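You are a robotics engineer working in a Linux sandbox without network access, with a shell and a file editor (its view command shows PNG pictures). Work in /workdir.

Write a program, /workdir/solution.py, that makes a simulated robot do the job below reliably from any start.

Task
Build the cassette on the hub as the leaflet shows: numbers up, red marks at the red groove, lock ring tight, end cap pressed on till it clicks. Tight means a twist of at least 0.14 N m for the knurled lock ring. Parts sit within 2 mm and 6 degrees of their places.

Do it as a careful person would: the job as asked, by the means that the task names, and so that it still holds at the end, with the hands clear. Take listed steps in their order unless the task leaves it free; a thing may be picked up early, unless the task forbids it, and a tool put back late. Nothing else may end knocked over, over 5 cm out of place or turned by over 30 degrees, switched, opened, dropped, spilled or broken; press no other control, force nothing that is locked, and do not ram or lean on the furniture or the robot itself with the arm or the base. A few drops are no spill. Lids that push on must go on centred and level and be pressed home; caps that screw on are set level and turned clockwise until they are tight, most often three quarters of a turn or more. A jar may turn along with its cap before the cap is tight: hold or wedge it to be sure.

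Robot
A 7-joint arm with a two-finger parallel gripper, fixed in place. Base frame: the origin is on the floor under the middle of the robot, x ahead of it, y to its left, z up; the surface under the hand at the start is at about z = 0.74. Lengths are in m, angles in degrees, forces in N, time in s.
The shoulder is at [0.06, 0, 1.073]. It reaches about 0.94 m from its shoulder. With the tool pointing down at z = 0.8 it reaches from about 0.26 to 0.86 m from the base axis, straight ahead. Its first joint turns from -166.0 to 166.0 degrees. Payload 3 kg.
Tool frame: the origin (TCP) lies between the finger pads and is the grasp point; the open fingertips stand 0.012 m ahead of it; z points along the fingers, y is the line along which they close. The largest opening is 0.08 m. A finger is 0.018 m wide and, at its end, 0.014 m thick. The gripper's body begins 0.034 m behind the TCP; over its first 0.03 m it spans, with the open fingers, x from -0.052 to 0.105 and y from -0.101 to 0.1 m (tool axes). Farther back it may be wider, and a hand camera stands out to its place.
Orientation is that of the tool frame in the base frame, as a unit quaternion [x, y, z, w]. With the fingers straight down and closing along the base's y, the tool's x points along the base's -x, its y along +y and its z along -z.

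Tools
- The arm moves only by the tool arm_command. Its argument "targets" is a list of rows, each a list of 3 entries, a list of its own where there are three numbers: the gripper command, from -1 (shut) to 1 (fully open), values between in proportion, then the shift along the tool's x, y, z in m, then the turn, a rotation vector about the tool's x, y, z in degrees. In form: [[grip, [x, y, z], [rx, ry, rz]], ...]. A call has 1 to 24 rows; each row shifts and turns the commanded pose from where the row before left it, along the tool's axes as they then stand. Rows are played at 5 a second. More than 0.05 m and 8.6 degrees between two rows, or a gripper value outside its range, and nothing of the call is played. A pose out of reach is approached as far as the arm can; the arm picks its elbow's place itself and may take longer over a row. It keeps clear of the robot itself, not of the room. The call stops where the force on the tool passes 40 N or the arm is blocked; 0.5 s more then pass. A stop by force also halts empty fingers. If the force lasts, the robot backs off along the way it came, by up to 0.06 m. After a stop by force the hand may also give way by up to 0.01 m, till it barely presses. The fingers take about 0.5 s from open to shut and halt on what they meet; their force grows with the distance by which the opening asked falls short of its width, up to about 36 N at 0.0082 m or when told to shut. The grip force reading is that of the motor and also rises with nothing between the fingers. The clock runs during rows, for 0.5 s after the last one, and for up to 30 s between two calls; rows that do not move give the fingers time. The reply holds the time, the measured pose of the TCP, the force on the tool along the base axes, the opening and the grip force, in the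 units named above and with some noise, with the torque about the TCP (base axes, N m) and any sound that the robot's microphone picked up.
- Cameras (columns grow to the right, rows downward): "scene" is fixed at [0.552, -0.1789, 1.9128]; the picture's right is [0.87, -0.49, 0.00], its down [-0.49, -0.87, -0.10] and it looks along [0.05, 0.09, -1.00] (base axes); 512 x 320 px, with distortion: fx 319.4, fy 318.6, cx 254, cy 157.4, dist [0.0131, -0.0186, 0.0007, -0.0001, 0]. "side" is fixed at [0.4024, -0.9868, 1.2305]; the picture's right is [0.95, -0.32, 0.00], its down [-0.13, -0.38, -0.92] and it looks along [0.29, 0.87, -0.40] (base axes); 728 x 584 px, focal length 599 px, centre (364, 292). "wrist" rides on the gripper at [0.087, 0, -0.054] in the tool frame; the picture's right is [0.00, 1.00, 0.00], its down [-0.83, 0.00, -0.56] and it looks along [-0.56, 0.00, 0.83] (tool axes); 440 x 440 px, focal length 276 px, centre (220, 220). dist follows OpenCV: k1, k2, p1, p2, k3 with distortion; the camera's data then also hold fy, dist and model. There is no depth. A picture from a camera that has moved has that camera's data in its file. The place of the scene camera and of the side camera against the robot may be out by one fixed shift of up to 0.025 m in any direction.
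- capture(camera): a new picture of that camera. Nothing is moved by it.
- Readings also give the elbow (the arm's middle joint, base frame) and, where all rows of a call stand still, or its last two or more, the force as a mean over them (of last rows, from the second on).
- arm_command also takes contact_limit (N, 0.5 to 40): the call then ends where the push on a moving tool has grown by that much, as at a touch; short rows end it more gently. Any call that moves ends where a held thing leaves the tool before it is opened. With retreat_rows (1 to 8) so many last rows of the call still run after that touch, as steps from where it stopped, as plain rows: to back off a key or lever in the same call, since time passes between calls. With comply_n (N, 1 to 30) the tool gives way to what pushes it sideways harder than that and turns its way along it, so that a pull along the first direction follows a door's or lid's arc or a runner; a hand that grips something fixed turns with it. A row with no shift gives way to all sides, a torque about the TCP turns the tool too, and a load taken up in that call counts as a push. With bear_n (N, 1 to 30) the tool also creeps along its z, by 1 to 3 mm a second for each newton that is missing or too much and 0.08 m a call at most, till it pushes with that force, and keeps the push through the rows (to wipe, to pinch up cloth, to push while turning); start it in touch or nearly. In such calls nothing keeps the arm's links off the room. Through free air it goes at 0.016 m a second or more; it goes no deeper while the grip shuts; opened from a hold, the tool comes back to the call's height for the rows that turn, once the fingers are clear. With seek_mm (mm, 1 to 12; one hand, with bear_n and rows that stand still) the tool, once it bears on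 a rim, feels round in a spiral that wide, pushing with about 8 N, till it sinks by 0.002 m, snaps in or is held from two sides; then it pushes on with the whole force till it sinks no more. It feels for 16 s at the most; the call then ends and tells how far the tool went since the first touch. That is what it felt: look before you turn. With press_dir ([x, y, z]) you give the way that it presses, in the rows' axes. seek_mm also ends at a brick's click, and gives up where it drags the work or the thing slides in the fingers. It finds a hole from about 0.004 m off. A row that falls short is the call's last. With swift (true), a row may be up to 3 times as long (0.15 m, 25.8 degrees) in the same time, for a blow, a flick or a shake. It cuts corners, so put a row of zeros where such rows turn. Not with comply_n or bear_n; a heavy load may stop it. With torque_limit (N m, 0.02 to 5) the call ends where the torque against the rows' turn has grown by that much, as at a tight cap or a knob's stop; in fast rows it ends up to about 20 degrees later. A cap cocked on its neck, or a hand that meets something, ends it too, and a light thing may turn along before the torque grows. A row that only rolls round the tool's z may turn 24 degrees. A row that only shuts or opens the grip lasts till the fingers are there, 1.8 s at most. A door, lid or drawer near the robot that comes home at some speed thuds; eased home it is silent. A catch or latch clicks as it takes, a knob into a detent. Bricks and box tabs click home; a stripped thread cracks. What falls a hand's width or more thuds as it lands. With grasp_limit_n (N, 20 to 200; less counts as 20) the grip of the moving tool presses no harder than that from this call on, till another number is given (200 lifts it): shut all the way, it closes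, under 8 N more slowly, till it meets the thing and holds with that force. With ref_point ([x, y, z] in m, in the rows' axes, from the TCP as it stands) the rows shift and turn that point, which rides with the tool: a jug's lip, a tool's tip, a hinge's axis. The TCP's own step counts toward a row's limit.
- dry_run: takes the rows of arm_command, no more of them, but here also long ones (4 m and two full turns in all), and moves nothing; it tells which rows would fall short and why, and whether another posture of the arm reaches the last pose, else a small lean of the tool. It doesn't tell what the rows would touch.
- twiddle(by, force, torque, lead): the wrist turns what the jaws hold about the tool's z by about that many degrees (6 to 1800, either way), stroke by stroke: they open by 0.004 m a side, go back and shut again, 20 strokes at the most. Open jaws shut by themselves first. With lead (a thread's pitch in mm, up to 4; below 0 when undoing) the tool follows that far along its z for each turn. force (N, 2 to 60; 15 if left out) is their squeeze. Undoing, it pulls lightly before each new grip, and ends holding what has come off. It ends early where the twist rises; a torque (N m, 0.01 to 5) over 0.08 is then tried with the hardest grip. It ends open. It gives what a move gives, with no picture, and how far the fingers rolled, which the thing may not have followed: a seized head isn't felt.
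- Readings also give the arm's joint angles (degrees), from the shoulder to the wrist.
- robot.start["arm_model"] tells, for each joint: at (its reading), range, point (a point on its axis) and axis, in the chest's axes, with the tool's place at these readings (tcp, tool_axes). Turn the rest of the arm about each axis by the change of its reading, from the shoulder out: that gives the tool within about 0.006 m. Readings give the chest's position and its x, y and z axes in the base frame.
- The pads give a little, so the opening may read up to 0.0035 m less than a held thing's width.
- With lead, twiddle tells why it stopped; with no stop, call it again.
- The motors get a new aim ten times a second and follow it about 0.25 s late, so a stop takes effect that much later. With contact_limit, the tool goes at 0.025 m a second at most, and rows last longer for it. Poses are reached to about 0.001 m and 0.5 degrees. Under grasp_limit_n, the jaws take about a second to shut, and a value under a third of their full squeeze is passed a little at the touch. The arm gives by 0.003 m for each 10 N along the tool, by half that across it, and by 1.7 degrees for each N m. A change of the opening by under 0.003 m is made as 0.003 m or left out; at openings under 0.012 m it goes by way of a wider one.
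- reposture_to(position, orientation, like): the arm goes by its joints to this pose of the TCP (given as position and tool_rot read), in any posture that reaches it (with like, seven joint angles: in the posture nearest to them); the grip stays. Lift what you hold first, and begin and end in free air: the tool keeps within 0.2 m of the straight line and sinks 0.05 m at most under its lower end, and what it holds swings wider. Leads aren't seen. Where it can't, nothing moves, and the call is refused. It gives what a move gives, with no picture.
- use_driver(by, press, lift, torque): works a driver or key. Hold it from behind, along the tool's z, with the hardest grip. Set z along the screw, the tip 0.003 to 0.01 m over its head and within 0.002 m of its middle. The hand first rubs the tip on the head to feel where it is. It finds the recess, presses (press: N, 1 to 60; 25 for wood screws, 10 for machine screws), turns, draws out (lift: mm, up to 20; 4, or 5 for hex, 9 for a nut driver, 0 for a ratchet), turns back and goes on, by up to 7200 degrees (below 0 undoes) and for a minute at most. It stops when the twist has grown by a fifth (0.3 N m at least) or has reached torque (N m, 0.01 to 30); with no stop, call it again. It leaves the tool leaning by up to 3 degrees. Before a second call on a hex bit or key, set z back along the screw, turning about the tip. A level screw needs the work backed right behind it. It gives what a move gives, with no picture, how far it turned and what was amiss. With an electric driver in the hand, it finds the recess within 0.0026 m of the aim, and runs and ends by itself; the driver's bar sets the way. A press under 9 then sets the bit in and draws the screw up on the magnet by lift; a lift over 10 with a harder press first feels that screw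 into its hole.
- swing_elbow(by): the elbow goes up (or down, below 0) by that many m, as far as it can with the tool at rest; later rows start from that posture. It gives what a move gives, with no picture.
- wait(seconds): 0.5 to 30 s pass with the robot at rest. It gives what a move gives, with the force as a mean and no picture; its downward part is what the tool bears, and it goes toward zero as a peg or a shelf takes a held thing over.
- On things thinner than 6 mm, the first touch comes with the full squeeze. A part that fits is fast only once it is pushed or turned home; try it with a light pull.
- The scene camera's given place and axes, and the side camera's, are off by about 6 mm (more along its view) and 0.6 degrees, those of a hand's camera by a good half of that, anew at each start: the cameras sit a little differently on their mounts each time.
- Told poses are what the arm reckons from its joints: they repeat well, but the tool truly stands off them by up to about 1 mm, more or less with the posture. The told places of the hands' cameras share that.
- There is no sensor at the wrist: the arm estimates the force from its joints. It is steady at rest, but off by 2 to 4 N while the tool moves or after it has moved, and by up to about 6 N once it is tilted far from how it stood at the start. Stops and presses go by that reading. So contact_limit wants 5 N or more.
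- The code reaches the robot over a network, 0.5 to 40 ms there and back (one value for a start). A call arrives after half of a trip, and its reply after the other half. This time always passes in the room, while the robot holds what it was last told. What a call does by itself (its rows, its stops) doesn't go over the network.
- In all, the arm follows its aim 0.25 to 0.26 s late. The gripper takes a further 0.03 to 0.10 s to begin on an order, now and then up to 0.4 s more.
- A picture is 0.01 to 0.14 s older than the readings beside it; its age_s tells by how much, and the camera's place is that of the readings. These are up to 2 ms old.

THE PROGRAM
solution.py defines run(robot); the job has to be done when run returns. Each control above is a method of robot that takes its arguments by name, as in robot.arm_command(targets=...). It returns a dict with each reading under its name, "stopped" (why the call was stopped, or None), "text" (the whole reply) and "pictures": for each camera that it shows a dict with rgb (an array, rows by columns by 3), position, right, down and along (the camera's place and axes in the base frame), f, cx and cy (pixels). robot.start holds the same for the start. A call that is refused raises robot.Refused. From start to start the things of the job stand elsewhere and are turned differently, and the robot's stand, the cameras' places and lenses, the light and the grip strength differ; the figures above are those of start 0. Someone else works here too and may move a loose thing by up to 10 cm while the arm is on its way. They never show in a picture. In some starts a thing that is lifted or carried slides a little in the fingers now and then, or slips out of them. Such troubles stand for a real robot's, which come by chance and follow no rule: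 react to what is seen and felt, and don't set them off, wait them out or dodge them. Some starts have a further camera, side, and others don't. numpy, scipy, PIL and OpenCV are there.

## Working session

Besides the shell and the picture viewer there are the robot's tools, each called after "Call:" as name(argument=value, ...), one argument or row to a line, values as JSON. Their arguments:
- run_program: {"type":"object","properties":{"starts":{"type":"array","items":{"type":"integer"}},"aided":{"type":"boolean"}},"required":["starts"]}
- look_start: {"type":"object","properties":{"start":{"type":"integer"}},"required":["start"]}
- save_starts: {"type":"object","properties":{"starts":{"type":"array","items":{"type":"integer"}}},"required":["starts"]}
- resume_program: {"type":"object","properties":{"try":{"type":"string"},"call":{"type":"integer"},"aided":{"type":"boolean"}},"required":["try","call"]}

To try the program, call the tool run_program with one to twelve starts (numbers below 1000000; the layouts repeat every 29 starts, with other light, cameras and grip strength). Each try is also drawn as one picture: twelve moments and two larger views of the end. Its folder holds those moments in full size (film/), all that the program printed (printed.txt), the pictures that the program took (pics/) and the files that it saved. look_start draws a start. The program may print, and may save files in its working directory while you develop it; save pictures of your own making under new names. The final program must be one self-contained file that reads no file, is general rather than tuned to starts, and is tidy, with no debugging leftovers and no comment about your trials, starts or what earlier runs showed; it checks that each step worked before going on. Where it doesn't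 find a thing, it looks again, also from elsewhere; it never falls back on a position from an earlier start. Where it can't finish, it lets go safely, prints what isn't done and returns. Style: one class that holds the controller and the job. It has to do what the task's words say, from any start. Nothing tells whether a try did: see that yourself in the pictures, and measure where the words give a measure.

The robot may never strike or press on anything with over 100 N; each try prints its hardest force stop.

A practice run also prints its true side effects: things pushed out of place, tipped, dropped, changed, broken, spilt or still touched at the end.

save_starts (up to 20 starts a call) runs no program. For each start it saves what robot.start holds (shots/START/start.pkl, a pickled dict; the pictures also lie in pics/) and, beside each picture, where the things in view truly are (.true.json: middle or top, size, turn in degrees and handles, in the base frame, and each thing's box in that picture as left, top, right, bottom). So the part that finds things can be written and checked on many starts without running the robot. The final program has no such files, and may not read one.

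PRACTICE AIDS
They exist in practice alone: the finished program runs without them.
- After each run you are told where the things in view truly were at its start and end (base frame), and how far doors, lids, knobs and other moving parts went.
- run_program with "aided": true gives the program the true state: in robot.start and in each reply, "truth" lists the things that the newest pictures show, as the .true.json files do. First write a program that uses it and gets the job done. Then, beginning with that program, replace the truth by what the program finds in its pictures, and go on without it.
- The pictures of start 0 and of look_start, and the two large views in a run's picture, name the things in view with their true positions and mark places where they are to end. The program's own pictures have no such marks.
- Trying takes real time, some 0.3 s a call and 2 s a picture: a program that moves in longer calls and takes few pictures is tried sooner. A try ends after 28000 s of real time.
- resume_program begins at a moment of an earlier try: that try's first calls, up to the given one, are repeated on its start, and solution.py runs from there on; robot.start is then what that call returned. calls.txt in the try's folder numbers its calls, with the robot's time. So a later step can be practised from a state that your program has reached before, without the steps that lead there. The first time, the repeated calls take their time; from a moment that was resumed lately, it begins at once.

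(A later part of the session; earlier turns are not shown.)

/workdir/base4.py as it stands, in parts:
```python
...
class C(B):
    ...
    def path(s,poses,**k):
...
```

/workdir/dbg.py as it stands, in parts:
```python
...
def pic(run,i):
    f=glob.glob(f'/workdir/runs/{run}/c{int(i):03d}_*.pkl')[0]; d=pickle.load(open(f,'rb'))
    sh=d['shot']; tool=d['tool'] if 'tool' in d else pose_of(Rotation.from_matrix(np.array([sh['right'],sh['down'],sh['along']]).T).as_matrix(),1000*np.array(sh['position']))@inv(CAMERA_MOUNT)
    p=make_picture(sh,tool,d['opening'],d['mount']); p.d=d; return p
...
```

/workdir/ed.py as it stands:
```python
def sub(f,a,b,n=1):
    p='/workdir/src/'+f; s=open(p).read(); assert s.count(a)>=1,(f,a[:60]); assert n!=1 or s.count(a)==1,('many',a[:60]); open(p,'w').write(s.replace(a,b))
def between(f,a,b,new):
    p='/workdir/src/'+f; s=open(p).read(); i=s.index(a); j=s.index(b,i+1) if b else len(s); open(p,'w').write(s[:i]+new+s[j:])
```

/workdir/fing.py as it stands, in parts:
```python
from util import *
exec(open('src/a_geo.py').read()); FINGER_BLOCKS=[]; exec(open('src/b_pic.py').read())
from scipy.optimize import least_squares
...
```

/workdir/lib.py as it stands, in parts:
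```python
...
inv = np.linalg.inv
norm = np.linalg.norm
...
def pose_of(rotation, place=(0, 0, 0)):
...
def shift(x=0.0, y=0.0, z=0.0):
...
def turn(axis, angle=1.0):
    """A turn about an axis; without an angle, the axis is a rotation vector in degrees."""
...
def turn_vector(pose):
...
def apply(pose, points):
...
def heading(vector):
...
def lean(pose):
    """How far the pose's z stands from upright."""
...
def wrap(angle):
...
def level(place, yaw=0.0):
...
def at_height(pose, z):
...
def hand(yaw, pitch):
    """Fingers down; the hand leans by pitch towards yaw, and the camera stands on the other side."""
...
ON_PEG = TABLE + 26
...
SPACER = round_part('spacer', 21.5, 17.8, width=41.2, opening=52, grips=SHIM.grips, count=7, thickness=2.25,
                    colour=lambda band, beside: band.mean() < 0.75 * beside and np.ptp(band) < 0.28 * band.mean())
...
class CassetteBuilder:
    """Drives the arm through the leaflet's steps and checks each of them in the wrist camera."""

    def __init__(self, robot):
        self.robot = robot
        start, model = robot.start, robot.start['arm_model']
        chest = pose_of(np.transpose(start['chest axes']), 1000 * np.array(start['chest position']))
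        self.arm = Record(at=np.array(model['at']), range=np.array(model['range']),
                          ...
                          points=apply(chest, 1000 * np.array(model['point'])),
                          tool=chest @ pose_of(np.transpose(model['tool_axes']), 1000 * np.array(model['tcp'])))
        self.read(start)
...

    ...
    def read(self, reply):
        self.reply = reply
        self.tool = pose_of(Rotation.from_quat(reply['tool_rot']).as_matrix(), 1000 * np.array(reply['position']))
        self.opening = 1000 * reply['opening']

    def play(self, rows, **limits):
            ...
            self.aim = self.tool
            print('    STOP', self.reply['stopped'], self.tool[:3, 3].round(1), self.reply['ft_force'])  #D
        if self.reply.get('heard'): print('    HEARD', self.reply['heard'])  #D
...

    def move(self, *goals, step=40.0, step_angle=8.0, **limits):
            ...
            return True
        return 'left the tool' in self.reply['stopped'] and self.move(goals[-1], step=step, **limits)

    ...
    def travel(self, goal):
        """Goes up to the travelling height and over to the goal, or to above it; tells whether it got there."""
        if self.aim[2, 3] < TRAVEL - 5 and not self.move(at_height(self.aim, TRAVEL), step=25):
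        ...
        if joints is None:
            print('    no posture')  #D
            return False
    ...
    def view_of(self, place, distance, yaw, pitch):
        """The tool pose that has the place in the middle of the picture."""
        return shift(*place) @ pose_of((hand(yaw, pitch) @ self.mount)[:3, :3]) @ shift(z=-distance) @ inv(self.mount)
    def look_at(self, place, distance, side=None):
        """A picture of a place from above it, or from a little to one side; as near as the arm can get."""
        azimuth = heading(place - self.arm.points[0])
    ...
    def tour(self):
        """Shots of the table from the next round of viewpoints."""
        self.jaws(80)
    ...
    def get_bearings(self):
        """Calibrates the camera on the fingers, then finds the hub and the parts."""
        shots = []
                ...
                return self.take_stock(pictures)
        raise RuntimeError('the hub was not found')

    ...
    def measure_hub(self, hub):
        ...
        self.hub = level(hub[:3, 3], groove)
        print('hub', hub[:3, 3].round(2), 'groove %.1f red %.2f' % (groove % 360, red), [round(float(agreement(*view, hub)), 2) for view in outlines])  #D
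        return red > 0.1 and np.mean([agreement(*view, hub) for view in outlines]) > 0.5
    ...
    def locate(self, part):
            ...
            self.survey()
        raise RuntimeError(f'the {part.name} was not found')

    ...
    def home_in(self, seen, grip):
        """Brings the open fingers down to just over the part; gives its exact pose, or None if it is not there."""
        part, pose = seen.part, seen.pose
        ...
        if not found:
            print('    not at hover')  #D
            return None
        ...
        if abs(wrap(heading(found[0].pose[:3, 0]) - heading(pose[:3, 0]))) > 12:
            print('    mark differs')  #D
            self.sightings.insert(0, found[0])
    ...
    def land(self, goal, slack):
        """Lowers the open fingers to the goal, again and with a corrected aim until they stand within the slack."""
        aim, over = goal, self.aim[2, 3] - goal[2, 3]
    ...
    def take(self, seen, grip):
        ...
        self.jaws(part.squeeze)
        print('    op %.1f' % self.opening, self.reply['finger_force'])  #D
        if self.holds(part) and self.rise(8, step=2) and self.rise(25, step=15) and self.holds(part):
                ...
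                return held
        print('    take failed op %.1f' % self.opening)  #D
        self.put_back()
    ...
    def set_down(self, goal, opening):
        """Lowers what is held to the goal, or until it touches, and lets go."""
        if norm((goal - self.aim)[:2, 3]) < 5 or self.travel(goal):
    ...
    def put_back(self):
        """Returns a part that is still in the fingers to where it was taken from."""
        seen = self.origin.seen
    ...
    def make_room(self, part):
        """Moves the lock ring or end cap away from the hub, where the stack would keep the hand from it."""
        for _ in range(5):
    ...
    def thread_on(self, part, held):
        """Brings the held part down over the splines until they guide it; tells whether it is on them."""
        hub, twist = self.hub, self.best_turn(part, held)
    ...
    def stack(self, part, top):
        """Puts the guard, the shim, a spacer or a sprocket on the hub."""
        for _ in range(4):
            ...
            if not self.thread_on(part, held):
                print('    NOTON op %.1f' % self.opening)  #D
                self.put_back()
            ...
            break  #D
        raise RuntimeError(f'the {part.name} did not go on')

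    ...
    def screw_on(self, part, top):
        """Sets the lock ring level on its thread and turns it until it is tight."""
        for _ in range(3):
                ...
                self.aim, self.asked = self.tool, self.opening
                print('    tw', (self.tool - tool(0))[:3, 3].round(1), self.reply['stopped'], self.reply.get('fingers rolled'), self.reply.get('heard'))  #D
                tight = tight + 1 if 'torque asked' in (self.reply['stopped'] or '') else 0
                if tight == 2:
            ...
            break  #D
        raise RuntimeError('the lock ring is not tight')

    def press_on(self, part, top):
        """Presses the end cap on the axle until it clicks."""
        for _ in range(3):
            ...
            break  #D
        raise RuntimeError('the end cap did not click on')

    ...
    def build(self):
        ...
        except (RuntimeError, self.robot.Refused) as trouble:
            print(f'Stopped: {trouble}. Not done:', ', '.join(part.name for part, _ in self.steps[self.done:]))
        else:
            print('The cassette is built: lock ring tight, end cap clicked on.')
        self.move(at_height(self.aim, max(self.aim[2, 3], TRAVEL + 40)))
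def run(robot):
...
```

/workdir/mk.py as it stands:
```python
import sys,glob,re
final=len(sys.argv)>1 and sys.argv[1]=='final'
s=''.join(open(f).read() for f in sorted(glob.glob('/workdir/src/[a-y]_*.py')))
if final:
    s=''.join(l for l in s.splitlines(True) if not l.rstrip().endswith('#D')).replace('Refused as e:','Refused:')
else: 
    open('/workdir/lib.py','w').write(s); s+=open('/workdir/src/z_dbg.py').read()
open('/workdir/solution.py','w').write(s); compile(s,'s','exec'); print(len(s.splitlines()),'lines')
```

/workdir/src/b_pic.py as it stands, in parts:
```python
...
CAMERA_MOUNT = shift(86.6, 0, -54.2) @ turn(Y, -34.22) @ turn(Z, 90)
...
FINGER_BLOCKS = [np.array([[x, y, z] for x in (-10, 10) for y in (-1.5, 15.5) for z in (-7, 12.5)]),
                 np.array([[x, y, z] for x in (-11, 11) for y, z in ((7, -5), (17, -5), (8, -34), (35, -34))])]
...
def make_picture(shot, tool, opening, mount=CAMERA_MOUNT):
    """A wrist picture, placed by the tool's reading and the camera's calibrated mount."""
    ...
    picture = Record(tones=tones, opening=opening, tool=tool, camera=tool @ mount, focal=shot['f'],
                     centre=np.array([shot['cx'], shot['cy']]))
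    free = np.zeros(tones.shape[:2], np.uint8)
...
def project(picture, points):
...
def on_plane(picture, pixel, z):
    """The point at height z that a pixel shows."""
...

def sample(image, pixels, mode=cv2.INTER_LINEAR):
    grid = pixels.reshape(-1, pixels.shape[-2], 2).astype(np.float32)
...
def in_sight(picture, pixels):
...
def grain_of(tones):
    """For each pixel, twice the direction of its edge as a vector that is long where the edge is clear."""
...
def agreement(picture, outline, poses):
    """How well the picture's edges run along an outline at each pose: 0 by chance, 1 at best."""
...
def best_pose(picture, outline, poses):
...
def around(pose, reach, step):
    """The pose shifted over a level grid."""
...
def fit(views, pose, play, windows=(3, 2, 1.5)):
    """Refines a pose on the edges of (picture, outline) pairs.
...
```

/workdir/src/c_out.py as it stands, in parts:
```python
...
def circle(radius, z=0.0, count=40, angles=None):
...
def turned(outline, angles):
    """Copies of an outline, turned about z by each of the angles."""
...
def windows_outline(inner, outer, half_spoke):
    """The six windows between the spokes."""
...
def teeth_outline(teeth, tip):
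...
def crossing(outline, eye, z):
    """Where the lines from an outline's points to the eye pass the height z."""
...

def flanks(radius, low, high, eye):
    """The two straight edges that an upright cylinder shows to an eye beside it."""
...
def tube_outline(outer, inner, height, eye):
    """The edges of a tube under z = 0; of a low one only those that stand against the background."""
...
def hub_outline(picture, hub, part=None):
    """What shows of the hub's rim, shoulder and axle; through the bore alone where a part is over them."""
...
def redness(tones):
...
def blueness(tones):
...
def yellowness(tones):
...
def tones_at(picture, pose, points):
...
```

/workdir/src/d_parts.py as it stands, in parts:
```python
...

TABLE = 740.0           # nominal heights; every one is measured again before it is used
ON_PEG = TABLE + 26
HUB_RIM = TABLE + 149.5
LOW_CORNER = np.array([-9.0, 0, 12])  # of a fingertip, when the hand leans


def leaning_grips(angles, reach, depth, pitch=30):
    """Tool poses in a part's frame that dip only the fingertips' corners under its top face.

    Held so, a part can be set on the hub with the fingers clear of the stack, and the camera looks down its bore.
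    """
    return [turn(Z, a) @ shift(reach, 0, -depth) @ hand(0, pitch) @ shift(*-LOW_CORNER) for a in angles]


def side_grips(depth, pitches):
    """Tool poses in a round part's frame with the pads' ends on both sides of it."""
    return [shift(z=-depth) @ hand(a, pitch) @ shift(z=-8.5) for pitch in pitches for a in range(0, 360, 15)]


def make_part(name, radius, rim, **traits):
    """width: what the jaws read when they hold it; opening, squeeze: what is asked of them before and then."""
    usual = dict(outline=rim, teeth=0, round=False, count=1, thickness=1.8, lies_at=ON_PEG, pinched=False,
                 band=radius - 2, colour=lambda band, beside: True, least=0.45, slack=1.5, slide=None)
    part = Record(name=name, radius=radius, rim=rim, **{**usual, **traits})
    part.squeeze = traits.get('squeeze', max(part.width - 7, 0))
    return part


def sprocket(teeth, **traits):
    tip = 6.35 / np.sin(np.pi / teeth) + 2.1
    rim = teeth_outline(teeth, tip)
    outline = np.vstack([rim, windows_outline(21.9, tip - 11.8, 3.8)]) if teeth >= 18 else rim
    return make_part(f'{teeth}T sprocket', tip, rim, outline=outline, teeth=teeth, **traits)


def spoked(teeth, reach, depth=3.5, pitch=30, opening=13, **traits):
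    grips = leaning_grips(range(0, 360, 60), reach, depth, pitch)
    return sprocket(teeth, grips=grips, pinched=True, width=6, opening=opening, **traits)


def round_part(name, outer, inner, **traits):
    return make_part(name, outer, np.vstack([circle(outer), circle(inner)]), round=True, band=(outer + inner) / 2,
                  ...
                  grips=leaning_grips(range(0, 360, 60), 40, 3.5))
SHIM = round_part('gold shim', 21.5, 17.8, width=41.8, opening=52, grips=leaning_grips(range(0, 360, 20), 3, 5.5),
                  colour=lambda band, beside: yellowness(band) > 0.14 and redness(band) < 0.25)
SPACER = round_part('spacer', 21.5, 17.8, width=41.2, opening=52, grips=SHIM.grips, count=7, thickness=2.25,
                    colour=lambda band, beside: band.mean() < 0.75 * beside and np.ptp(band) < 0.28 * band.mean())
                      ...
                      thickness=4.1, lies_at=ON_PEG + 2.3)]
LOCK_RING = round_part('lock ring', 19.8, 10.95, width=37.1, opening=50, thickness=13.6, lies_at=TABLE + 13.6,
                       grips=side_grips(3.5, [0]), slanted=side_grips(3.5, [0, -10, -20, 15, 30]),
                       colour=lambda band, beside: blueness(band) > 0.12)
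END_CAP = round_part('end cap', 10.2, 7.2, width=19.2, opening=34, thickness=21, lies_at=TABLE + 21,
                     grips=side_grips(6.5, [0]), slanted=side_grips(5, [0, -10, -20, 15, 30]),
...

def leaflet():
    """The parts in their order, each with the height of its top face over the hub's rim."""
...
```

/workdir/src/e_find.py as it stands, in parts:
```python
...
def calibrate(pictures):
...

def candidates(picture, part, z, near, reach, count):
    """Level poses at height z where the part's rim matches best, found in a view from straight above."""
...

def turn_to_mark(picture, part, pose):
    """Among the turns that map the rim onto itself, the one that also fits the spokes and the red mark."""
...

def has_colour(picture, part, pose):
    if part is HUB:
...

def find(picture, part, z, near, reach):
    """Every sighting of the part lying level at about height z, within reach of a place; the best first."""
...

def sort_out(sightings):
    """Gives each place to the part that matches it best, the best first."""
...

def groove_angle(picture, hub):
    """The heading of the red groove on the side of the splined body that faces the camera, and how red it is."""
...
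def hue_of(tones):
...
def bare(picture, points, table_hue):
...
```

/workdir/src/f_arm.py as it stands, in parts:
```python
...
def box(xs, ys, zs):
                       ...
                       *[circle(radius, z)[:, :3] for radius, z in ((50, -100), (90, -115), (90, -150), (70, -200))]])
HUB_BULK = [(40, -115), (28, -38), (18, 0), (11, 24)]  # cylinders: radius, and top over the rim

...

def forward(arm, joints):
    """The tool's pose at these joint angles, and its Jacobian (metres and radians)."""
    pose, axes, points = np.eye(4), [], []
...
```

```bash
cd /workdir && python3 - <<'E'
from ed import *
between('e_find.py','def candidates(','def turn_to_mark','''def edges_of(part, pose, picture):
    """The outline that a part shows in a picture."""
    if part.tube is None:
        return part.outline
    return tube_outline(*part.tube, apply(inv(pose), picture.camera[:3, 3]))


def refine(pictures, part, pose, play, windows=(3, 2, 1.5)):
    return fit([(picture, edges_of(part, pose, picture)) for picture in pictures], pose, play, windows)


def match(pictures, part, pose):
    return np.mean([agreement(picture, edges_of(part, pose, picture), pose) for picture in pictures])


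def candidates(picture, part, plane, reach, count):
    """(score, pose) where the part's rim matches best on a pose's xy plane, within reach of its origin."""
    scale = max(0.8, (picture.camera - plane)[2, 3] / picture.focal * 0.8)
    steps = np.arange(-reach - part.radius, reach + part.radius, scale)
    grid = np.dstack(np.broadcast_arrays(steps[None], steps[:, None], 0))
    pixels = project(picture, apply(plane, grid))
    grain = grain_of(sample(picture.tones, pixels)) * in_sight(picture, pixels)[..., None]
    half = int(part.radius / scale) + 2
    yaws = np.arange(8) * 45 / part.teeth if part.teeth else [0]
    scores = []
    for yaw in yaws:
        rim = turned(part.rim, [yaw])
        column, row = (rim[:, :2] / scale + half).round().astype(int).T
        kernel = np.zeros((2 * half + 1, 2 * half + 1, 2), np.float32)
        np.add.at(kernel, (row, column), np.stack([rim[:, 4] ** 2 - rim[:, 3] ** 2, -2 * rim[:, 3] * rim[:, 4]], 1))
        scores.append(sum(cv2.filter2D(grain[..., i], -1, kernel[..., i], borderType=cv2.BORDER_CONSTANT)
                          for i in (0, 1)) / len(rim))
    best = np.max(scores, 0) * (norm(grid, axis=2) < reach)
    peaks = np.argwhere((best == cv2.dilate(best, np.ones((11, 11)))) & (best > 0.12))
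    peaks = sorted(map(tuple, peaks), key=lambda peak: -best[peak])[:count]
    return [(best[peak], plane @ level(grid[peak], yaws[np.argmax([score[peak] for score in scores])]))
            for peak in peaks]


''')
between('e_find.py','def find(','def sort_out','''def find(picture, part, plane, reach):
    """Every sighting of the part lying on a pose's xy plane, within reach of its origin; the best first."""
    found = []
    for _, pose in candidates(picture, part, plane, reach, part.count * 2 + 4):
        pose = fit([(picture, part.rim)], pose, (3, 3, 1, 0.01, 0.01, 3), (2, 1.5))
        if not part.round:
            pose = turn_to_mark(picture, part, pose)
        pose = refine([picture], part, pose, (2, 2, 1, 0.01, 0.01, 2), (1.5,))
        score = match([picture], part, pose)
        if score > part.least and has_colour(picture, part, pose):
            found.append(Record(part=part, pose=pose, score=score, picture=picture))
    return sorted(found, key=lambda seen: -seen.score)


''')
sub('d_parts.py',"usual = dict(outline=rim, teeth=0,","usual = dict(outline=rim, tube=None, teeth=0,")
between('d_parts.py','def round_part','GUARD =','''def round_part(name, outer, inner, height, **traits):
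    return make_part(name, outer, np.vstack([circle(outer), circle(inner)]), round=True, tube=(outer, inner, height),
                     band=(outer + inner) / 2, least=0.55, **{'thickness': height, **traits})


''')
sub('d_parts.py',"'gold shim', 21.5, 17.8,","'gold shim', 21.4, 17.6, 1.8,")
sub('d_parts.py',"'spacer', 21.5, 17.8,","'spacer', 21.45, 17.6, 2.25,")
sub('d_parts.py'," count=7, thickness=2.25,"," count=7,")
sub('d_parts.py',"'lock ring', 19.8, 10.95,","'lock ring', 19.7, 10.95, 7.3,")
sub('d_parts.py',"'end cap', 10.2, 7.2, width=19.2, opening=34, thickness=21, lies_at=TABLE + 21,","'end cap', 10, 7.4, 20.5, width=19.2, opening=34, lies_at=TABLE + 20.5,")
E
python3 mk.py; cat > drops.py <<'E'
from dbg import *
PARTS={p.name:p for p,_ in leaflet()}
def samples(pat='034*'):
    out=[]
    for f in sorted(glob.glob(f'runs/{pat}/d[0-9]*.pkl')):
        d=pickle.load(open(f,'rb')); run=f.split('/')[1]; i=int(f[-7:-4]); c=1000*np.array(d['truth']['centre'])
        d.update(run=run,i=i,c=c,part=PARTS[d['name']],tilt=min(d['truth']['tilt'],180-d['truth']['tilt']))
        out.append(Record(**d))
    return out
E
cat > t1.py <<'E'
from drops import *
import time
from multiprocessing import Pool
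S=[s for s in samples() if (s.tilt>0 or s.c[2]<763) and norm((s.c-s.at)[:2])<100]
def one(s):
    p=pic(s.run,s.i); t=time.time(); part=s.part
    C=[c for z in (743,754,766) for c in candidates(p,part,level((*s.at[:2],z)),220,25)]
    C.sort(key=lambda c:-c[0]); K=[]
    for sc,q in C:
        u=project(p,q[:3,3])
        if all(norm(u-project(p,k[1][:3,3]))>8 for k in K): K.append((sc,q))
    tu=project(p,s.c)
    d=[norm(project(p,q[:3,3])-tu) for _,q in K]
    r=[(j,round(K[j][0],2),round(x,1)) for j,x in enumerate(d) if x<9]
    return f'{s.run} {s.i} {s.name[:9]} tilt {s.tilt} {np.array(r).tolist()} top {[round(float(k[0]),2) for k in K[:3]]} {time.time()-t:.1f}s'
with Pool(4) as P:
    for r in P.map(one,S): print(r)
E
nproc; OMP_NUM_THREADS=1 python3 t1.py
```

```text
1136 lines
2Traceback (most recent call last):
  File "/workdir/t1.py", line 17, in <module>
    for r in P.map(one,S): print(r)
             ~~~~~^^^^^^^
    return self._map_async(func, iterable, mapstar, chunksize).get()
           ~~~~~~~~~~~~~~~~~~~~~~~~~~~~~~~~~~~~~~~~~~~~~~~~~~~~~~~^^
    raise self._value
    put(task)
    ~~~^^^^^^
    self._send_bytes(_ForkingPickler.dumps(obj))
                     ~~~~~~~~~~~~~~~~~~~~~^^^^^
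    cls(buf, protocol).dump(obj)
    ~~~~~~~~~~~~~~~~~~~~~~~^^^^^
AttributeError: Can't get local object 'make_part.<locals>.<lambda>'
```

```bash
cd /workdir && sed -i 's/^def one(s):/def one(n):\n    s=S[n]/; s/P.map(one,S)/P.map(one,range(len(S)))/; s/Pool(4)/Pool(2)/' t1.py && OMP_NUM_THREADS=1 python3 t1.py
```

```text
034_start15 17 29T sproc tilt 14 [[1.0, 0.20000000298023224, 3.4], [2.0, 0.20000000298023224, 5.2]] top [0.21, 0.2, 0.2] 1.3s
034_start15 23 spacer tilt 28 [[4.0, 0.7099999785423279, 0.9]] top [0.86, 0.79, 0.77] 0.3s
034_start15 39 23T sproc tilt 14 [[0.0, 0.5400000214576721, 0.6]] top [0.54, 0.25, 0.23] 1.6s
034_start15 45 16T sproc tilt 0 [[0.0, 0.7799999713897705, 1.0]] top [0.78, 0.25, 0.25] 1.3s
034_start15 73 spacer tilt 33 [[4.0, 0.6499999761581421, 1.2]] top [0.84, 0.84, 0.7] 0.4s
034_start15 79 18T sproc tilt 15 [[0.0, 0.5299999713897705, 0.4]] top [0.53, 0.31, 0.28] 1.4s
034_start15 91 20T sproc tilt 10 [[0.0, 0.6899999976158142, 1.1]] top [0.69, 0.25, 0.24] 1.7s
034_start19 16 26T sproc tilt 2 [[0.0, 0.6399999856948853, 0.8]] top [0.64, 0.28, 0.27] 2.5s
034_start19 38 spacer tilt 27 [[1.0, 0.8299999833106995, 0.5]] top [0.88, 0.83, 0.81] 0.4s
034_start20 12 23T sproc tilt 13 [[0.0, 0.5400000214576721, 0.9]] top [0.54, 0.26, 0.25] 2.2s
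034_start20 18 spacer tilt 30 [[4.0, 0.7300000190734863, 1.0]] top [0.87, 0.84, 0.77] 0.4s
034_start20 36 spacer tilt 30 [[5.0, 0.41999998688697815, 3.4]] top [0.84, 0.7, 0.69] 0.4s
034_start20 50 20T sproc tilt 2 [[0.0, 0.5899999737739563, 1.0]] top [0.59, 0.23, 0.21] 1.6s
034_start20 66 18T sproc tilt 8 [[0.0, 0.8100000023841858, 0.1]] top [0.81, 0.17, 0.15] 1.4s
034_start20 76 spoke gua tilt 3 [[0.0, 0.9399999976158142, 0.9]] top [0.94, 0.37, 0.32] 0.5s
034_start20 88 gold shim tilt 9 [[6.0, 0.6499999761581421, 0.9]] top [0.85, 0.83, 0.83] 0.4s
034_start21 46 spacer tilt 39 [[3.0, 0.6100000143051147, 0.4]] top [0.87, 0.84, 0.8] 0.4s
034_start21 70 gold shim tilt 0 [[4.0, 0.7300000190734863, 1.1]] top [0.85, 0.83, 0.79] 0.4s
034_start21 82 18T sproc tilt 19 [[0.0, 0.5400000214576721, 1.0]] top [0.54, 0.33, 0.32] 1.4s
034_start22 12 spacer tilt 25 [[2.0, 0.7699999809265137, 0.5]] top [0.84, 0.83, 0.77] 0.3s
034_start22 52 spacer tilt 24 [[4.0, 0.5799999833106995, 1.8]] top [0.83, 0.78, 0.73] 0.4s
034_start22 64 16T sproc tilt 20 [[0.0, 0.6299999952316284, 0.7]] top [0.63, 0.25, 0.24] 1.2s
034_start22 94 32T sproc tilt 10 [] top [0.17, 0.14, 0.14] 1.4s
034_start23 41 26T sproc tilt 7 [[0.0, 0.6399999856948853, 1.7]] top [0.64, 0.24, 0.23] 2.4s
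034_start23 47 29T sproc tilt 7 [[0.0, 0.6899999976158142, 0.9]] top [0.69, 0.24, 0.22] 1.4s
```

```bash
cd /workdir && python3 - <<'E'
from ed import *
sub('e_find.py','def sort_out(','''def tilted(place):
    """Planes through a place: the level one and some at each tilt up to about 35 degrees."""
    return [level(place)] + [shift(*place) @ turn(apply(turn(Z, a), X), tilt)
                             for tilt, step in ((10, 60), (21, 40), (33, 30)) for a in range(0, 360, step)]


def hunches(picture, part, planes, reach, count):
    """Rough poses that a fallen part may have on or near the planes, the likeliest first."""
    poses, pixels = [], []
    found = [each for plane in planes for each in candidates(picture, part, plane, reach, count)]
    for score, pose in sorted(found, key=lambda each: -each[0]):
        pixel = project(picture, pose[:3, 3])
        if score > (0.36 if part.round else 0.3) and all(norm(pixel - other) > 7 for other in pixels):
            poses.append(fit([(picture, part.rim)], pose, (3, 3, 5, 8, 8, 3)))
            pixels.append(pixel)
    return poses[:count]


def settle(pictures, part, place):
    """The part's pose near a place, at any tilt, from close pictures taken from different sides."""
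    poses, play = [], (3, 3, 4, 8, 8, 3)
    for picture in pictures:
        ray = (place - picture.camera[:3, 3]) / (place - picture.camera[:3, 3])[2]
        found = [each for z in (-7, 7) for plane in tilted(place + ray * z)
                 for each in candidates(picture, part, plane, 14, 1)]
        for _, pose in sorted(found, key=lambda each: -each[0])[:4]:
            pose = fit([(picture, part.rim)], pose, play, (4, 3, 2))
            pose = refine([picture], part, pose if part.round else turn_to_mark(picture, part, pose), play)
            poses.append(refine(pictures, part, pose, play, (5, 4, 3, 2, 1.5)))
    return max(poses, key=lambda pose: match(pictures, part, pose), default=level(place))


def sort_out(''')
E
python3 mk.py; cat > t1.py <<'E'
from drops import *
import time
from multiprocessing import Pool
S=[s for s in samples() if (s.tilt>0 or s.c[2]<763)]
def one(n):
    s=S[n]
    p=pic(s.run,s.i); t=time.time(); part=s.part
    H=hunches(p,part,tilted(np.r_[s.at[:2],757]),45,4)+hunches(p,part,[level((*s.at[:2],z)) for z in (743,754,766)],220,20)
    tu=project(p,s.c); t1=time.time()-t
    txt=''
    for q in H:
        kn=any(norm(project(p,k[:3,3])-project(p,q[:3,3]))<5 for _,k in s.known)
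        true=norm(project(p,q[:3,3])-tu)<8; col=has_colour(p,part,q)
        if true or (col and not kn): txt+=' %s%s%.2f'%('T' if true else 'f','' if col else '!',agreement(p,part.rim,q))
    P=[pic(s.run,s.i+1),pic(s.run,s.i+2)]; t=time.time()
    rough=[q for q in H if norm(project(p,q[:3,3])-tu)<8]
    r=rough[0][:3,3] if rough else s.c+[3,3,5]
    q=settle(P,part,r)
    c=apply(q,(0,0,-part.thickness/2))
    return f'{s.run[4:]} {s.i} {s.name[:6]} tilt {s.tilt} |{txt} | rough {(r-s.c).round()} err {(c-s.c).round(1)} lean {lean(q):.0f} yaw {wrap(heading(q[:3,0])-s.truth["yaw"]) if part.teeth else 0:.0f} sc {match(P[:1],part,q):.2f} {match(P[1:],part,q):.2f} {[int(has_colour(x,part,q)) for x in P]} {t1:.0f}s {time.time()-t:.0f}s'
with Pool(2) as P:
    for r in P.map(one,range(len(S))): print(r)
E
OMP_NUM_THREADS=1 python3 t1.py
```

```text
1168 lines
start15 17 29T sp tilt 14 | | rough [3. 3. 5.] err [ 0.1  5.4 -2.7] lean 10 yaw -158 sc 0.20 0.28 [1, 1] 6s 10s
start15 23 spacer tilt 28 | T0.75 T0.75 | rough [-1. -0. -1.] err [-0.3  0.1 -0.2] lean 28 yaw 0 sc 0.80 0.80 [0, 1] 1s 1s
start15 39 23T sp tilt 14 | T0.66 T0.66 | rough [-1. -1.  2.] err [ 0.3 -0.2  0.1] lean 13 yaw -89 sc 0.85 0.85 [1, 1] 3s 6s
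start15 45 16T sp tilt 0 | T0.76 T0.77 | rough [-0. -1.  5.] err [ 0.8 -1.2 -0.2] lean 0 yaw -90 sc 0.80 0.93 [1, 1] 2s 4s
start15 67 spacer tilt 22 | f0.94 f0.94 f0.52 | rough [3. 3. 5.] err [-1.   0.3 -0.3] lean 22 yaw 0 sc 0.77 0.59 [0, 0] 1s 1s
start15 73 spacer tilt 33 | T0.72 T!0.64 | rough [-2. -1.  2.] err [-0.3  0.3 -0.7] lean 33 yaw 0 sc 0.78 0.82 [0, 0] 1s 1s
start15 79 18T sp tilt 15 | T0.63 T0.63 f0.25 | rough [-0.  0.  0.] err [ 0.1  0.1 -0.2] lean 15 yaw -92 sc 0.83 0.84 [1, 1] 3s 6s
start15 91 20T sp tilt 10 | T0.74 f0.28 T0.74 | rough [-2. -0.  2.] err [-0.9 -0.5  0.1] lean 10 yaw -90 sc 0.79 0.88 [1, 1] 4s 5s
start19 16 26T sp tilt 2 | T0.68 T0.68 | rough [-1. -0.  2.] err [-0.  -0.3 -0.2] lean 2 yaw -90 sc 0.87 0.86 [1, 1] 4s 6s
start19 38 spacer tilt 27 | T0.88 T0.80 f0.73 | rough [  0.   0. -10.] err [ 0.9  0.6 -0.2] lean 27 yaw 0 sc 0.87 0.88 [1, 1] 1s 1s
start20 12 23T sp tilt 13 | T0.69 T0.69 | rough [-1. -1.  1.] err [ 0.1  0.3 -0.3] lean 13 yaw -90 sc 0.86 0.85 [1, 1] 4s 7s
start20 18 spacer tilt 30 | T0.80 T0.70 | rough [ 0.  1. -4.] err [ 0.1  0.4 -0.3] lean 30 yaw 0 sc 0.82 0.80 [1, 1] 1s 1s
start20 36 spacer tilt 30 | T!0.53 T!0.46 | rough [  1.  -0. -12.] err [ 4.5 -0.7 -2.9] lean 30 yaw 0 sc 0.15 0.66 [0, 0] 1s 1s
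start20 50 20T sp tilt 2 | T0.61 T0.60 | rough [-0. -1.  1.] err [ 0.5 -0.9 -0.2] lean 2 yaw -90 sc 0.88 0.84 [1, 1] 3s 5s
start20 56 spacer tilt 8 | f0.93 f0.93 | rough [3. 3. 5.] err [ 0.4 -0.2  1.5] lean 7 yaw 0 sc 0.49 0.58 [0, 0] 0s 1s
start20 66 18T sp tilt 8 | T0.79 T0.79 | rough [-0. -1.  1.] err [-0.   0.2 -0.3] lean 8 yaw -90 sc 0.95 0.94 [1, 1] 2s 4s
start20 76 spoke  tilt 3 | T0.92 f0.61 f0.63 f0.64 T0.94 f0.38 f0.33 | rough [-6. -2. -2.] err [ 0.3 -0.1  0.2] lean 3 yaw 0 sc 0.91 0.92 [1, 1] 1s 2s
start20 88 gold s tilt 9 | T0.68 T0.68 f0.42 | rough [-1. -1.  4.] err [-0.3  0.3  0.7] lean 9 yaw 0 sc 0.78 0.78 [1, 1] 0s 1s
start21 46 spacer tilt 39 | T0.79 f0.90 T0.62 | rough [ 0. -0. -5.] err [ 0.2  0.3 -0.9] lean 39 yaw 0 sc 0.76 0.83 [1, 1] 1s 0s
start21 70 gold s tilt 0 | T0.74 T0.73 f0.45 f0.36 | rough [-1. -0.  4.] err [-0.1  0.1 -0. ] lean 0 yaw 0 sc 0.76 0.88 [1, 1] 0s 1s
start21 82 18T sp tilt 19 | T0.78 T0.77 f0.28 f0.30 | rough [ 1. -0. -1.] err [ 0.2 -0.2 -0.7] lean 20 yaw -91 sc 0.93 0.94 [1, 1] 3s 6s
start22 12 spacer tilt 25 | T0.90 | rough [  0.  -3. -12.] err [-0.2  0.5 -0.7] lean 25 yaw 0 sc 0.91 0.88 [1, 1] 1s 1s
start22 52 spacer tilt 24 | T!0.61 f0.90 T!0.62 | rough [-2.  1.  3.] err [-0.8  0.8 -0.7] lean 24 yaw 0 sc 0.61 0.70 [0, 0] 0s 0s
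start22 64 16T sp tilt 20 | T0.74 T0.70 | rough [-1.  0.  6.] err [ 0.2 -0.4  0.3] lean 19 yaw -87 sc 0.88 0.87 [1, 1] 2s 3s
start22 94 32T sp tilt 10 | | rough [3. 3. 5.] err [-0.6  0.7  0.4] lean 10 yaw -90 sc 0.86 0.88 [1, 1] 3s 10s
start23 41 26T sp tilt 7 | T0.64 T0.64 | rough [-2. -1.  4.] err [-0.3 -1.  -0.1] lean 7 yaw -90 sc 0.81 0.83 [1, 1] 4s 6s
start23 47 29T sp tilt 7 | T0.73 T0.73 | rough [-1. -1.  4.] err [ 0.1 -0.9  0. ] lean 7 yaw -91 sc 0.91 0.92 [1, 1] 3s 10s
```

```bash
cd /workdir && python3 mk.py && cat > t2.py <<'E'
from drops import *
S=samples()
ims=[]
for s in S:
    if s.name=='spacer' and (s.tilt>0 or s.c[2]<763):
        P=[pic(s.run,s.i+1),pic(s.run,s.i+2)]
        q=settle(P,s.part,s.c+[1,1,2]); out=[]
        for p in [pic(s.run,s.i)]+P:
            band,ins,outs=(np.median(tones_at(p,q,circle(r)[:,:3]),0) for r in (19.5,12.5,25.5))
            out.append('%s in %.1f out %.1f'%(band.round(1),ins.mean(),outs.mean()))
        print(s.run[4:],s.i,' | '.join(out))
p=pic('034_start20',18)
for pp in (pic('034_start20',0),pic('034_start15',1),pic('034_start22',1)):
  pp=make_picture(pp.d['shot'],pp.tool,80,pic('034_start20',18).d['mount'])
  print([np.median(tones_at(pp,s.pose,circle(19.5)[:,:3]),0).round(1).tolist() for s in find(pp,SPACER,level(on_plane(pp,pp.centre,ON_PEG)),360)][:4])
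E
python3 t2.py; python3 vw.py 034_start15:17,18,19 034_start20:36,37,38 034_start20:57,58 cols=4 crop=30,410,30,410
```

```text
1168 lines
start15 23 [8.5 8.  7.6] in 10.0 out 10.7 | [8.1 7.9 7.9] in 9.1 out 10.0 | [6.7 6.5 6.4] in 8.2 out 9.4
start15 67 [6.4 6.3 6.2] in 7.5 out 8.6 | [6.4 6.3 6.3] in 8.2 out 8.3 | [6.7 6.6 6.7] in 6.5 out 7.2
start15 73 [7.4 7.4 7.1] in 8.8 out 9.6 | [8.  7.9 7.9] in 9.5 out 9.8 | [7.2 7.1 7.1] in 8.3 out 9.2
start19 38 [8.  7.2 6.4] in 10.0 out 11.5 | [6.8 6.5 6. ] in 8.9 out 10.5 | [6.7 6.5 6.3] in 9.5 out 10.7
start20 18 [7.9 6.9 6. ] in 9.7 out 10.6 | [7.2 6.6 5.9] in 9.2 out 10.6 | [7.8 7.4 7. ] in 9.8 out 10.7
start20 36 [6.5 6.3 6.1] in 7.0 out 6.9 | [6.6 6.3 5.9] in 5.8 out 7.7 | [6.6 6.2 6. ] in 7.0 out 7.4
start20 56 [0.5 0.5 0.4] in 0.0 out 1.3 | [8.7 8.2 7.8] in 6.0 out 7.1 | [6.8 6.4 6.1] in 6.2 out 6.8
start21 46 [7.8 7.2 6.8] in 10.0 out 10.4 | [5.6 5.4 5.3] in 8.8 out 8.5 | [7.1 7.  6.9] in 10.2 out 10.2
start22 12 [8.9 7.9 7.1] in 10.8 out 11.7 | [7.1 6.8 6.5] in 9.7 out 10.9 | [7.2 6.9 6.9] in 10.5 out 10.9
start22 52 [7.8 8.  7.5] in 8.9 out 9.2 | [6.6 6.4 6.2] in 7.5 out 7.9 | [7.4 7.2 7.1] in 8.4 out 9.2
[[8.5, 7.800000190734863, 7.099999904632568], [8.600000381469727, 7.800000190734863, 7.199999809265137], [9.600000381469727, 8.800000190734863, 8.100000381469727]]
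[[8.600000381469727, 8.0, 7.400000095367432], [8.699999809265137, 8.0, 7.300000190734863], [8.5, 7.900000095367432, 7.5], [9.399999618530273, 9.0, 8.600000381469727]]
[[10.0, 9.399999618530273, 8.899999618530273], [9.899999618530273, 9.399999618530273, 8.699999809265137], [10.300000190734863, 9.699999809265137, 9.300000190734863], [10.0, 9.399999618530273, 9.0]]
```

View /workdir/tmp/v.png

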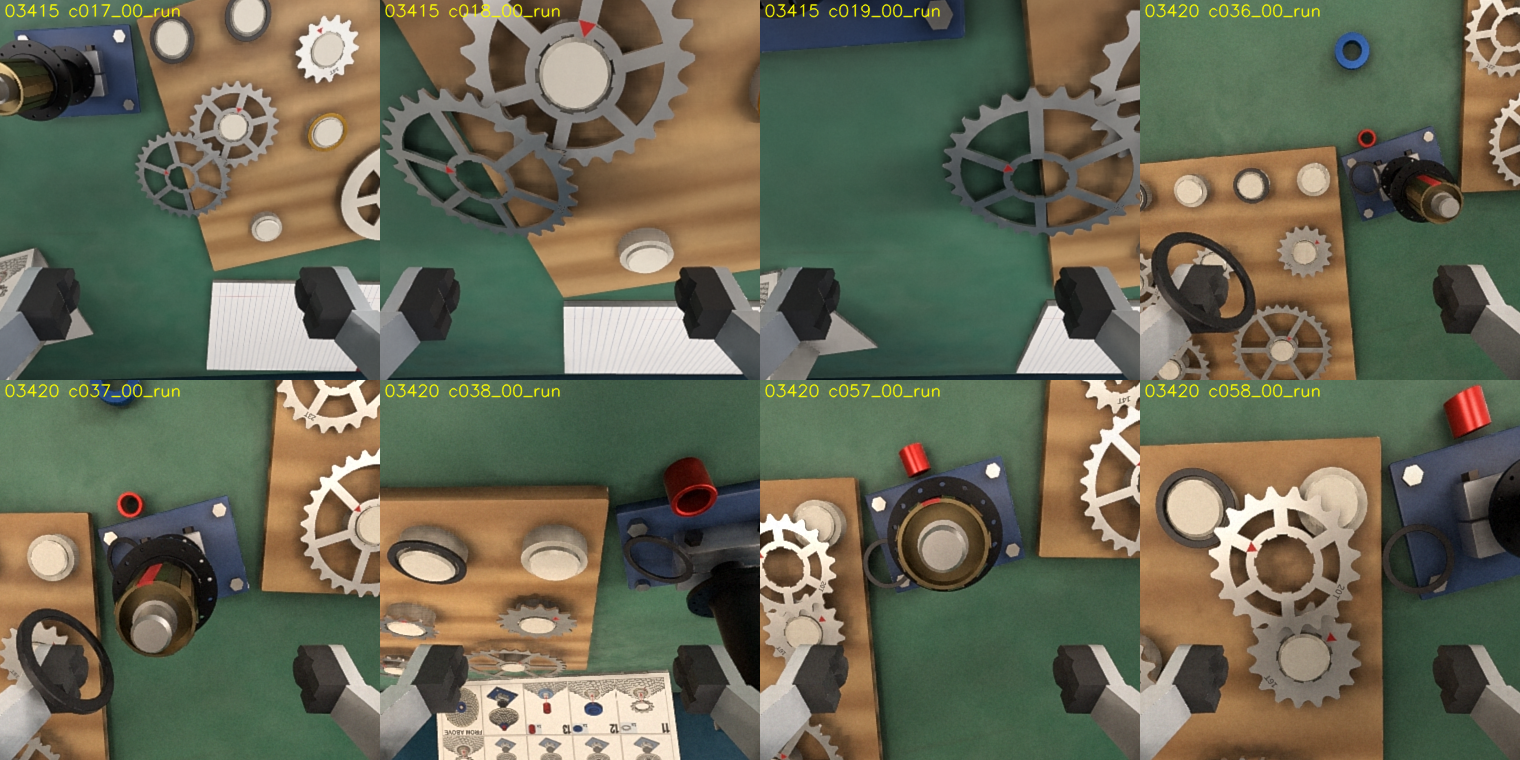

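```bash
cd /workdir && python3 - <<'E'
from ed import *
# ---- finder
between('e_find.py','def tilted(','def hunches','''def tilted(part, place):
    """Planes through a place at the tilts that a fallen part may have; closer together for a large part."""
    step = min(9, 330 / part.radius)
    return [shift(*place) @ turn((i, j, 0), step) for i in range(-4, 5) for j in range(-4, 5) if i * i + j * j < 18]


''')
sub('e_find.py',"for plane in tilted(place + ray * z)","for plane in tilted(part, place + ray * z)")
between('e_find.py','def has_colour','def find(','''def has_colour(picture, part, pose, shown=slice(None)):
    if part is HUB:
        return np.mean(blueness(tones_at(picture, pose, circle(42, TABLE + 8 - HUB_RIM)[:, :3])) > 0.04) > 0.45
    band, inside, outside = (np.median(tones_at(picture, pose, circle(radius)[shown, :3]), 0)
                             for radius in (part.band, part.band - 7, part.radius + 4))
    return part.colour(band, max(inside.mean(), outside.mean(), 0.78 * picture.white))


''')
sub('b_pic.py',"centre=np.array([shot['cx'], shot['cy']]))","centre=np.array([shot['cx'], shot['cy']]), white=np.percentile(tones, 99.5))")
sub('c_out.py','''def flanks(''','''def past_body(outline, eye, depth):
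    """Which points of a part that sits so deep on the hub are not hidden by the splined body."""
    return np.all([norm(crossing(outline, eye, z), axis=1) > 16.6 for z in np.linspace(0.1, depth, 6)], 0)


def flanks(''')

# ---- parts
between('d_parts.py','TABLE = 740.0','def leaflet','''TABLE = 740.0           # nominal heights; every one is measured again before it is used
BOARD = TABLE + 10
ON_PEG = TABLE + 26
HUB_RIM = TABLE + 149.5
LOW_CORNER = np.array([-9.0, 0, 12])  # of a fingertip, when the hand leans


def leaning_grips(angles, reach, depth, pitch=30):
    """Tool poses in a part's frame that dip only the fingertips' corners under its top face.

    Held so, a part can be set on the hub with the fingers clear of the stack, and the camera looks down its bore.
    """
    return [turn(Z, a) @ shift(reach, 0, -depth) @ hand(0, pitch) @ shift(*-LOW_CORNER) for a in angles]


def shallow_grips(angles, reach, thickness=1.8):
    """Grips for a part that lies on something: the fingertips go down to what it lies on."""
    return [grip for pitch in (30, 43) for grip in leaning_grips(angles, reach, thickness + 0.7, pitch)]


def side_grips(depth, pitches):
    """Tool poses in a round part's frame with the pads' ends on both sides of it."""
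    return [shift(z=-depth) @ hand(a, pitch) @ shift(z=-8.5) for pitch in pitches for a in range(0, 360, 15)]


def make_part(name, radius, rim, **traits):
    """width: what the jaws read when they hold it; opening, squeeze: what is asked of them before and then."""
    usual = dict(outline=rim, tube=None, teeth=0, round=False, count=1, thickness=1.8, lies_at=ON_PEG, pinched=False,
                 band=radius - 2, colour=lambda band, beside: True, least=0.45, slack=1.5, slide=None)
    part = Record(name=name, radius=radius, rim=rim, **{**usual, **traits})
    part.squeeze = traits.get('squeeze', max(part.width - 7, 0))
    return part


def sprocket(teeth, **traits):
    tip = 6.35 / np.sin(np.pi / teeth) + 2.1
    rim = teeth_outline(teeth, tip)
    outline = np.vstack([rim, windows_outline(21.9, tip - 11.8, 3.8)]) if teeth >= 18 else rim
    return make_part(f'{teeth}T sprocket', tip, rim, outline=outline, teeth=teeth, **traits)


def by_spoke(reach, depth=3.5, pitch=30):
    spokes = range(0, 360, 60)
    return dict(grips=leaning_grips(spokes, reach, depth, pitch), pinched=True, squeeze=0,
                second_grips=shallow_grips(spokes, reach) if depth > 2.5 else [])


def by_rim(angles, reach, depth, thickness=1.8):
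    return dict(grips=leaning_grips(angles, reach, depth), second_grips=shallow_grips(angles, 1, thickness))


def round_part(name, outer, inner, height, **traits):
    return make_part(name, outer, np.vstack([circle(outer), circle(inner)]), round=True, tube=(outer, inner, height),
                     band=(outer + inner) / 2, least=0.55, **{'thickness': height, **traits})


GUARD = make_part('spoke guard', 70.5, circle(70.5, 0, 60), width=10.6, opening=19, **by_spoke(40),
                  outline=np.vstack([circle(70.5, 0, 60), windows_outline(28.3, 51.3, 6.2)]))
SHIM = round_part('gold shim', 21.4, 17.6, 1.8, width=41.8, opening=52, **by_rim(range(0, 360, 20), 3, 5.5),
                  colour=lambda band, beside: yellowness(band) > 0.14 and redness(band) < 0.25)
SPACER = round_part('spacer', 21.45, 17.6, 2.25, width=41.2, opening=52, count=7,
                    **by_rim(range(0, 360, 20), 3, 5.5, 2.25),
                    colour=lambda band, beside: band.mean() < 0.75 * beside and np.ptp(band) < 0.28 * band.mean())
SPROCKETS = [sprocket(32, width=6, opening=13, **by_spoke(29.5)), sprocket(29, width=6, opening=13, **by_spoke(29.5)),
             sprocket(26, width=6, opening=13, **by_spoke(29.5)), sprocket(23, width=6, opening=13, **by_spoke(28.8)),
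             sprocket(20, width=6, opening=10, **by_spoke(23, 2, 40), slack=0.6, slide=(1, 0, -0.6)),
             sprocket(18, width=73.6, opening=80, **by_rim(range(15, 360, 30), 5, 9)),
             sprocket(16, width=66.2, opening=78, **by_rim(range(10, 360, 20), 4, 7)),
             sprocket(14, width=58.1, opening=70, **by_rim(range(10, 360, 20), 3, 6)),
             sprocket(12, width=50.4, opening=62, **by_rim(range(10, 360, 20), 2.5, 5, 3), thickness=4.1,
                      lies_at=ON_PEG + 2.3)]
LOCK_RING = round_part('lock ring', 19.7, 10.95, 7.3, width=37.1, opening=50, thickness=13.6, lies_at=TABLE + 13.6,
                       grips=side_grips(3.5, [0]), second_grips=side_grips(3.5, [-10, -20, 15, 30, 42]),
                       colour=lambda band, beside: blueness(band) > 0.12)
END_CAP = round_part('end cap', 10, 7.4, 20.5, width=19.2, opening=34, lies_at=TABLE + 20.5,
                     grips=side_grips(6.5, [0]), second_grips=side_grips(5, [-10, -20, 15, 30, 42]),
                     colour=lambda band, beside: redness(band) > 0.18)
HUB = make_part('hub', 16.2, np.vstack([circle(16.15), circle(14.65), circle(9.05)]), round=True, count=8, width=0)


''')

# ---- bulk
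between('f_arm.py','HUB_BULK =','def forward','''FINGER = np.vstack([box((-9, 9), (0, 14), (-5, 12)), FINGER_BLOCKS[1]])
HUB_BULK = [(36, -115), (28, -40), (16.4, 0), (9.7, 2.6), (7.5, 15)]  # cylinders: radius, and top over the rim


def fingers(*openings):
    return np.vstack([(FINGER + Y * opening / 2) * [1, side, 1] for opening in openings for side in (1, -1)])


def clearance(points, obstacles):
    """The least gap between points and upright cylinders, which are given as rows of x, y, radius and top."""
    beside = norm(points[:, None, :2] - obstacles[:, :2], axis=2) - obstacles[:, 2]
    return np.maximum(beside, points[:, 2:] - obstacles[:, 3]).min()


''')
E
cat > src/g_job.py <<'E'


# ---------------------------------------------------------------- the controller and the job

TRAVEL = HUB_RIM + 90   # height of the fingers on the way between places

# Rounds of views over the table: azimuth, distance from the shoulder, the hand's yaw against the azimuth, its pitch.
SURVEYS = [[(azimuth, 570, 0, 18) for azimuth in (28, -8, -42)],
           [(azimuth, 640, 180, 30) for azimuth in (-40, -8, 24)],
           [(azimuth, 480, 0, 25) for azimuth in (50, 12, -26, -62)]]


class CassetteBuilder:
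    """Drives the arm through the leaflet's steps and checks each of them in the wrist camera."""

    def __init__(self, robot):
        self.robot = robot
        start, model = robot.start, robot.start['arm_model']
        chest = pose_of(np.transpose(start['chest axes']), 1000 * np.array(start['chest position']))
        self.arm = Record(at=np.array(model['at']), range=np.array(model['range']),
                          axes=[chest[:3, :3] @ axis / norm(axis) for axis in model['axis']],
                          points=apply(chest, 1000 * np.array(model['point'])),
                          tool=chest @ pose_of(np.transpose(model['tool_axes']), 1000 * np.array(model['tcp'])))
        self.steps = leaflet()
        self.done = 0               # steps finished
        self.rounds = 0             # rounds of views taken
        self.mount = CAMERA_MOUNT
        self.hub = self.table_hue = None
        self.sightings, self.pegs = [], []
        self.load = None            # what is in the fingers: the part, its pose in the tool, where it was taken
        self.last_at = None         # where the part of this step was when the hand last had or missed it
        self.clicks = 0
        self.read(start)
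        self.aim = self.tool        # the commanded pose, from which rows count
        self.asked = 80.0           # the commanded opening

    # ------------------------------------------------------------ controller

    def read(self, reply):
        self.reply = reply
        self.tool = pose_of(Rotation.from_quat(reply['tool_rot']).as_matrix(), 1000 * np.array(reply['position']))
        self.opening = 1000 * reply['opening']
        self.clicks += 'snap' in str(reply.get('heard'))
        if reply.get('stopped'): print('    STOP', reply['stopped'][:75], self.tool[:3, 3].round(1), reply['ft_force'])  #D
        if reply.get('heard'): print('    HEARD', reply['heard'])  #D
        if self.load:
            self.last_at = (self.tool @ self.load.pose)[:3, 3]
            if self.opening < self.load.part.squeeze + 2:
                print('    LOST', self.load.part.name, self.last_at.round())  #D
                self.load = None

    def play(self, rows, **limits):
        grip = float(np.clip(self.asked / 40 - 1, -1, 1))
        self.read(self.robot.arm_command(targets=[[grip, *row] for row in rows], **limits))
        if self.reply['stopped']:
            self.aim = self.tool
        return not self.reply['stopped']

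    def move(self, *goals, step=40.0, step_angle=8.0, **limits):
        """Goes straight from goal to goal; tells whether it got there, with what it held."""
        rows, aims, load = [], [self.aim], self.load
        for goal in goals:
            for pose in between(aims[-1], goal, step, step_angle):
                change = inv(aims[-1]) @ pose
                way, swing = change[:3, 3].round(1), turn_vector(change).round(1)
                rows.append([(way / 1000).tolist(), swing.tolist()])
                aims.append(aims[-1] @ shift(*way) @ turn(swing))
        self.aim = aims[-1]
        arrived = all(self.play(rows[i:i + 24], **limits) for i in range(0, len(rows), 24))
        if self.load is not load:
            return False
        return arrived or 'left the tool' in self.reply['stopped'] and self.move(goals[-1], step=step, **limits)

    def rise(self, by, **how):
        return self.move(shift(z=by) @ self.aim, **how)

    def jaws(self, opening):
        self.load = None
        if opening != self.asked:
            self.asked = opening
            self.play([[[0, 0, 0], [0, 0, 0]]] * 3)

    def hop(self, goal, joints):
        try:
            self.read(self.robot.reposture_to(position=(goal[:3, 3] / 1000).tolist(), like=joints.tolist(),
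                                              orientation=Rotation.from_matrix(goal[:3, :3]).as_quat().tolist()))
        except self.robot.Refused as e:
            print('    REFUSED', e, np.round(self.reply['joint angles']), joints.round())  #D
            return False
        self.aim = self.tool if self.reply['stopped'] else goal
        return not self.reply['stopped']

    def travel(self, goal):
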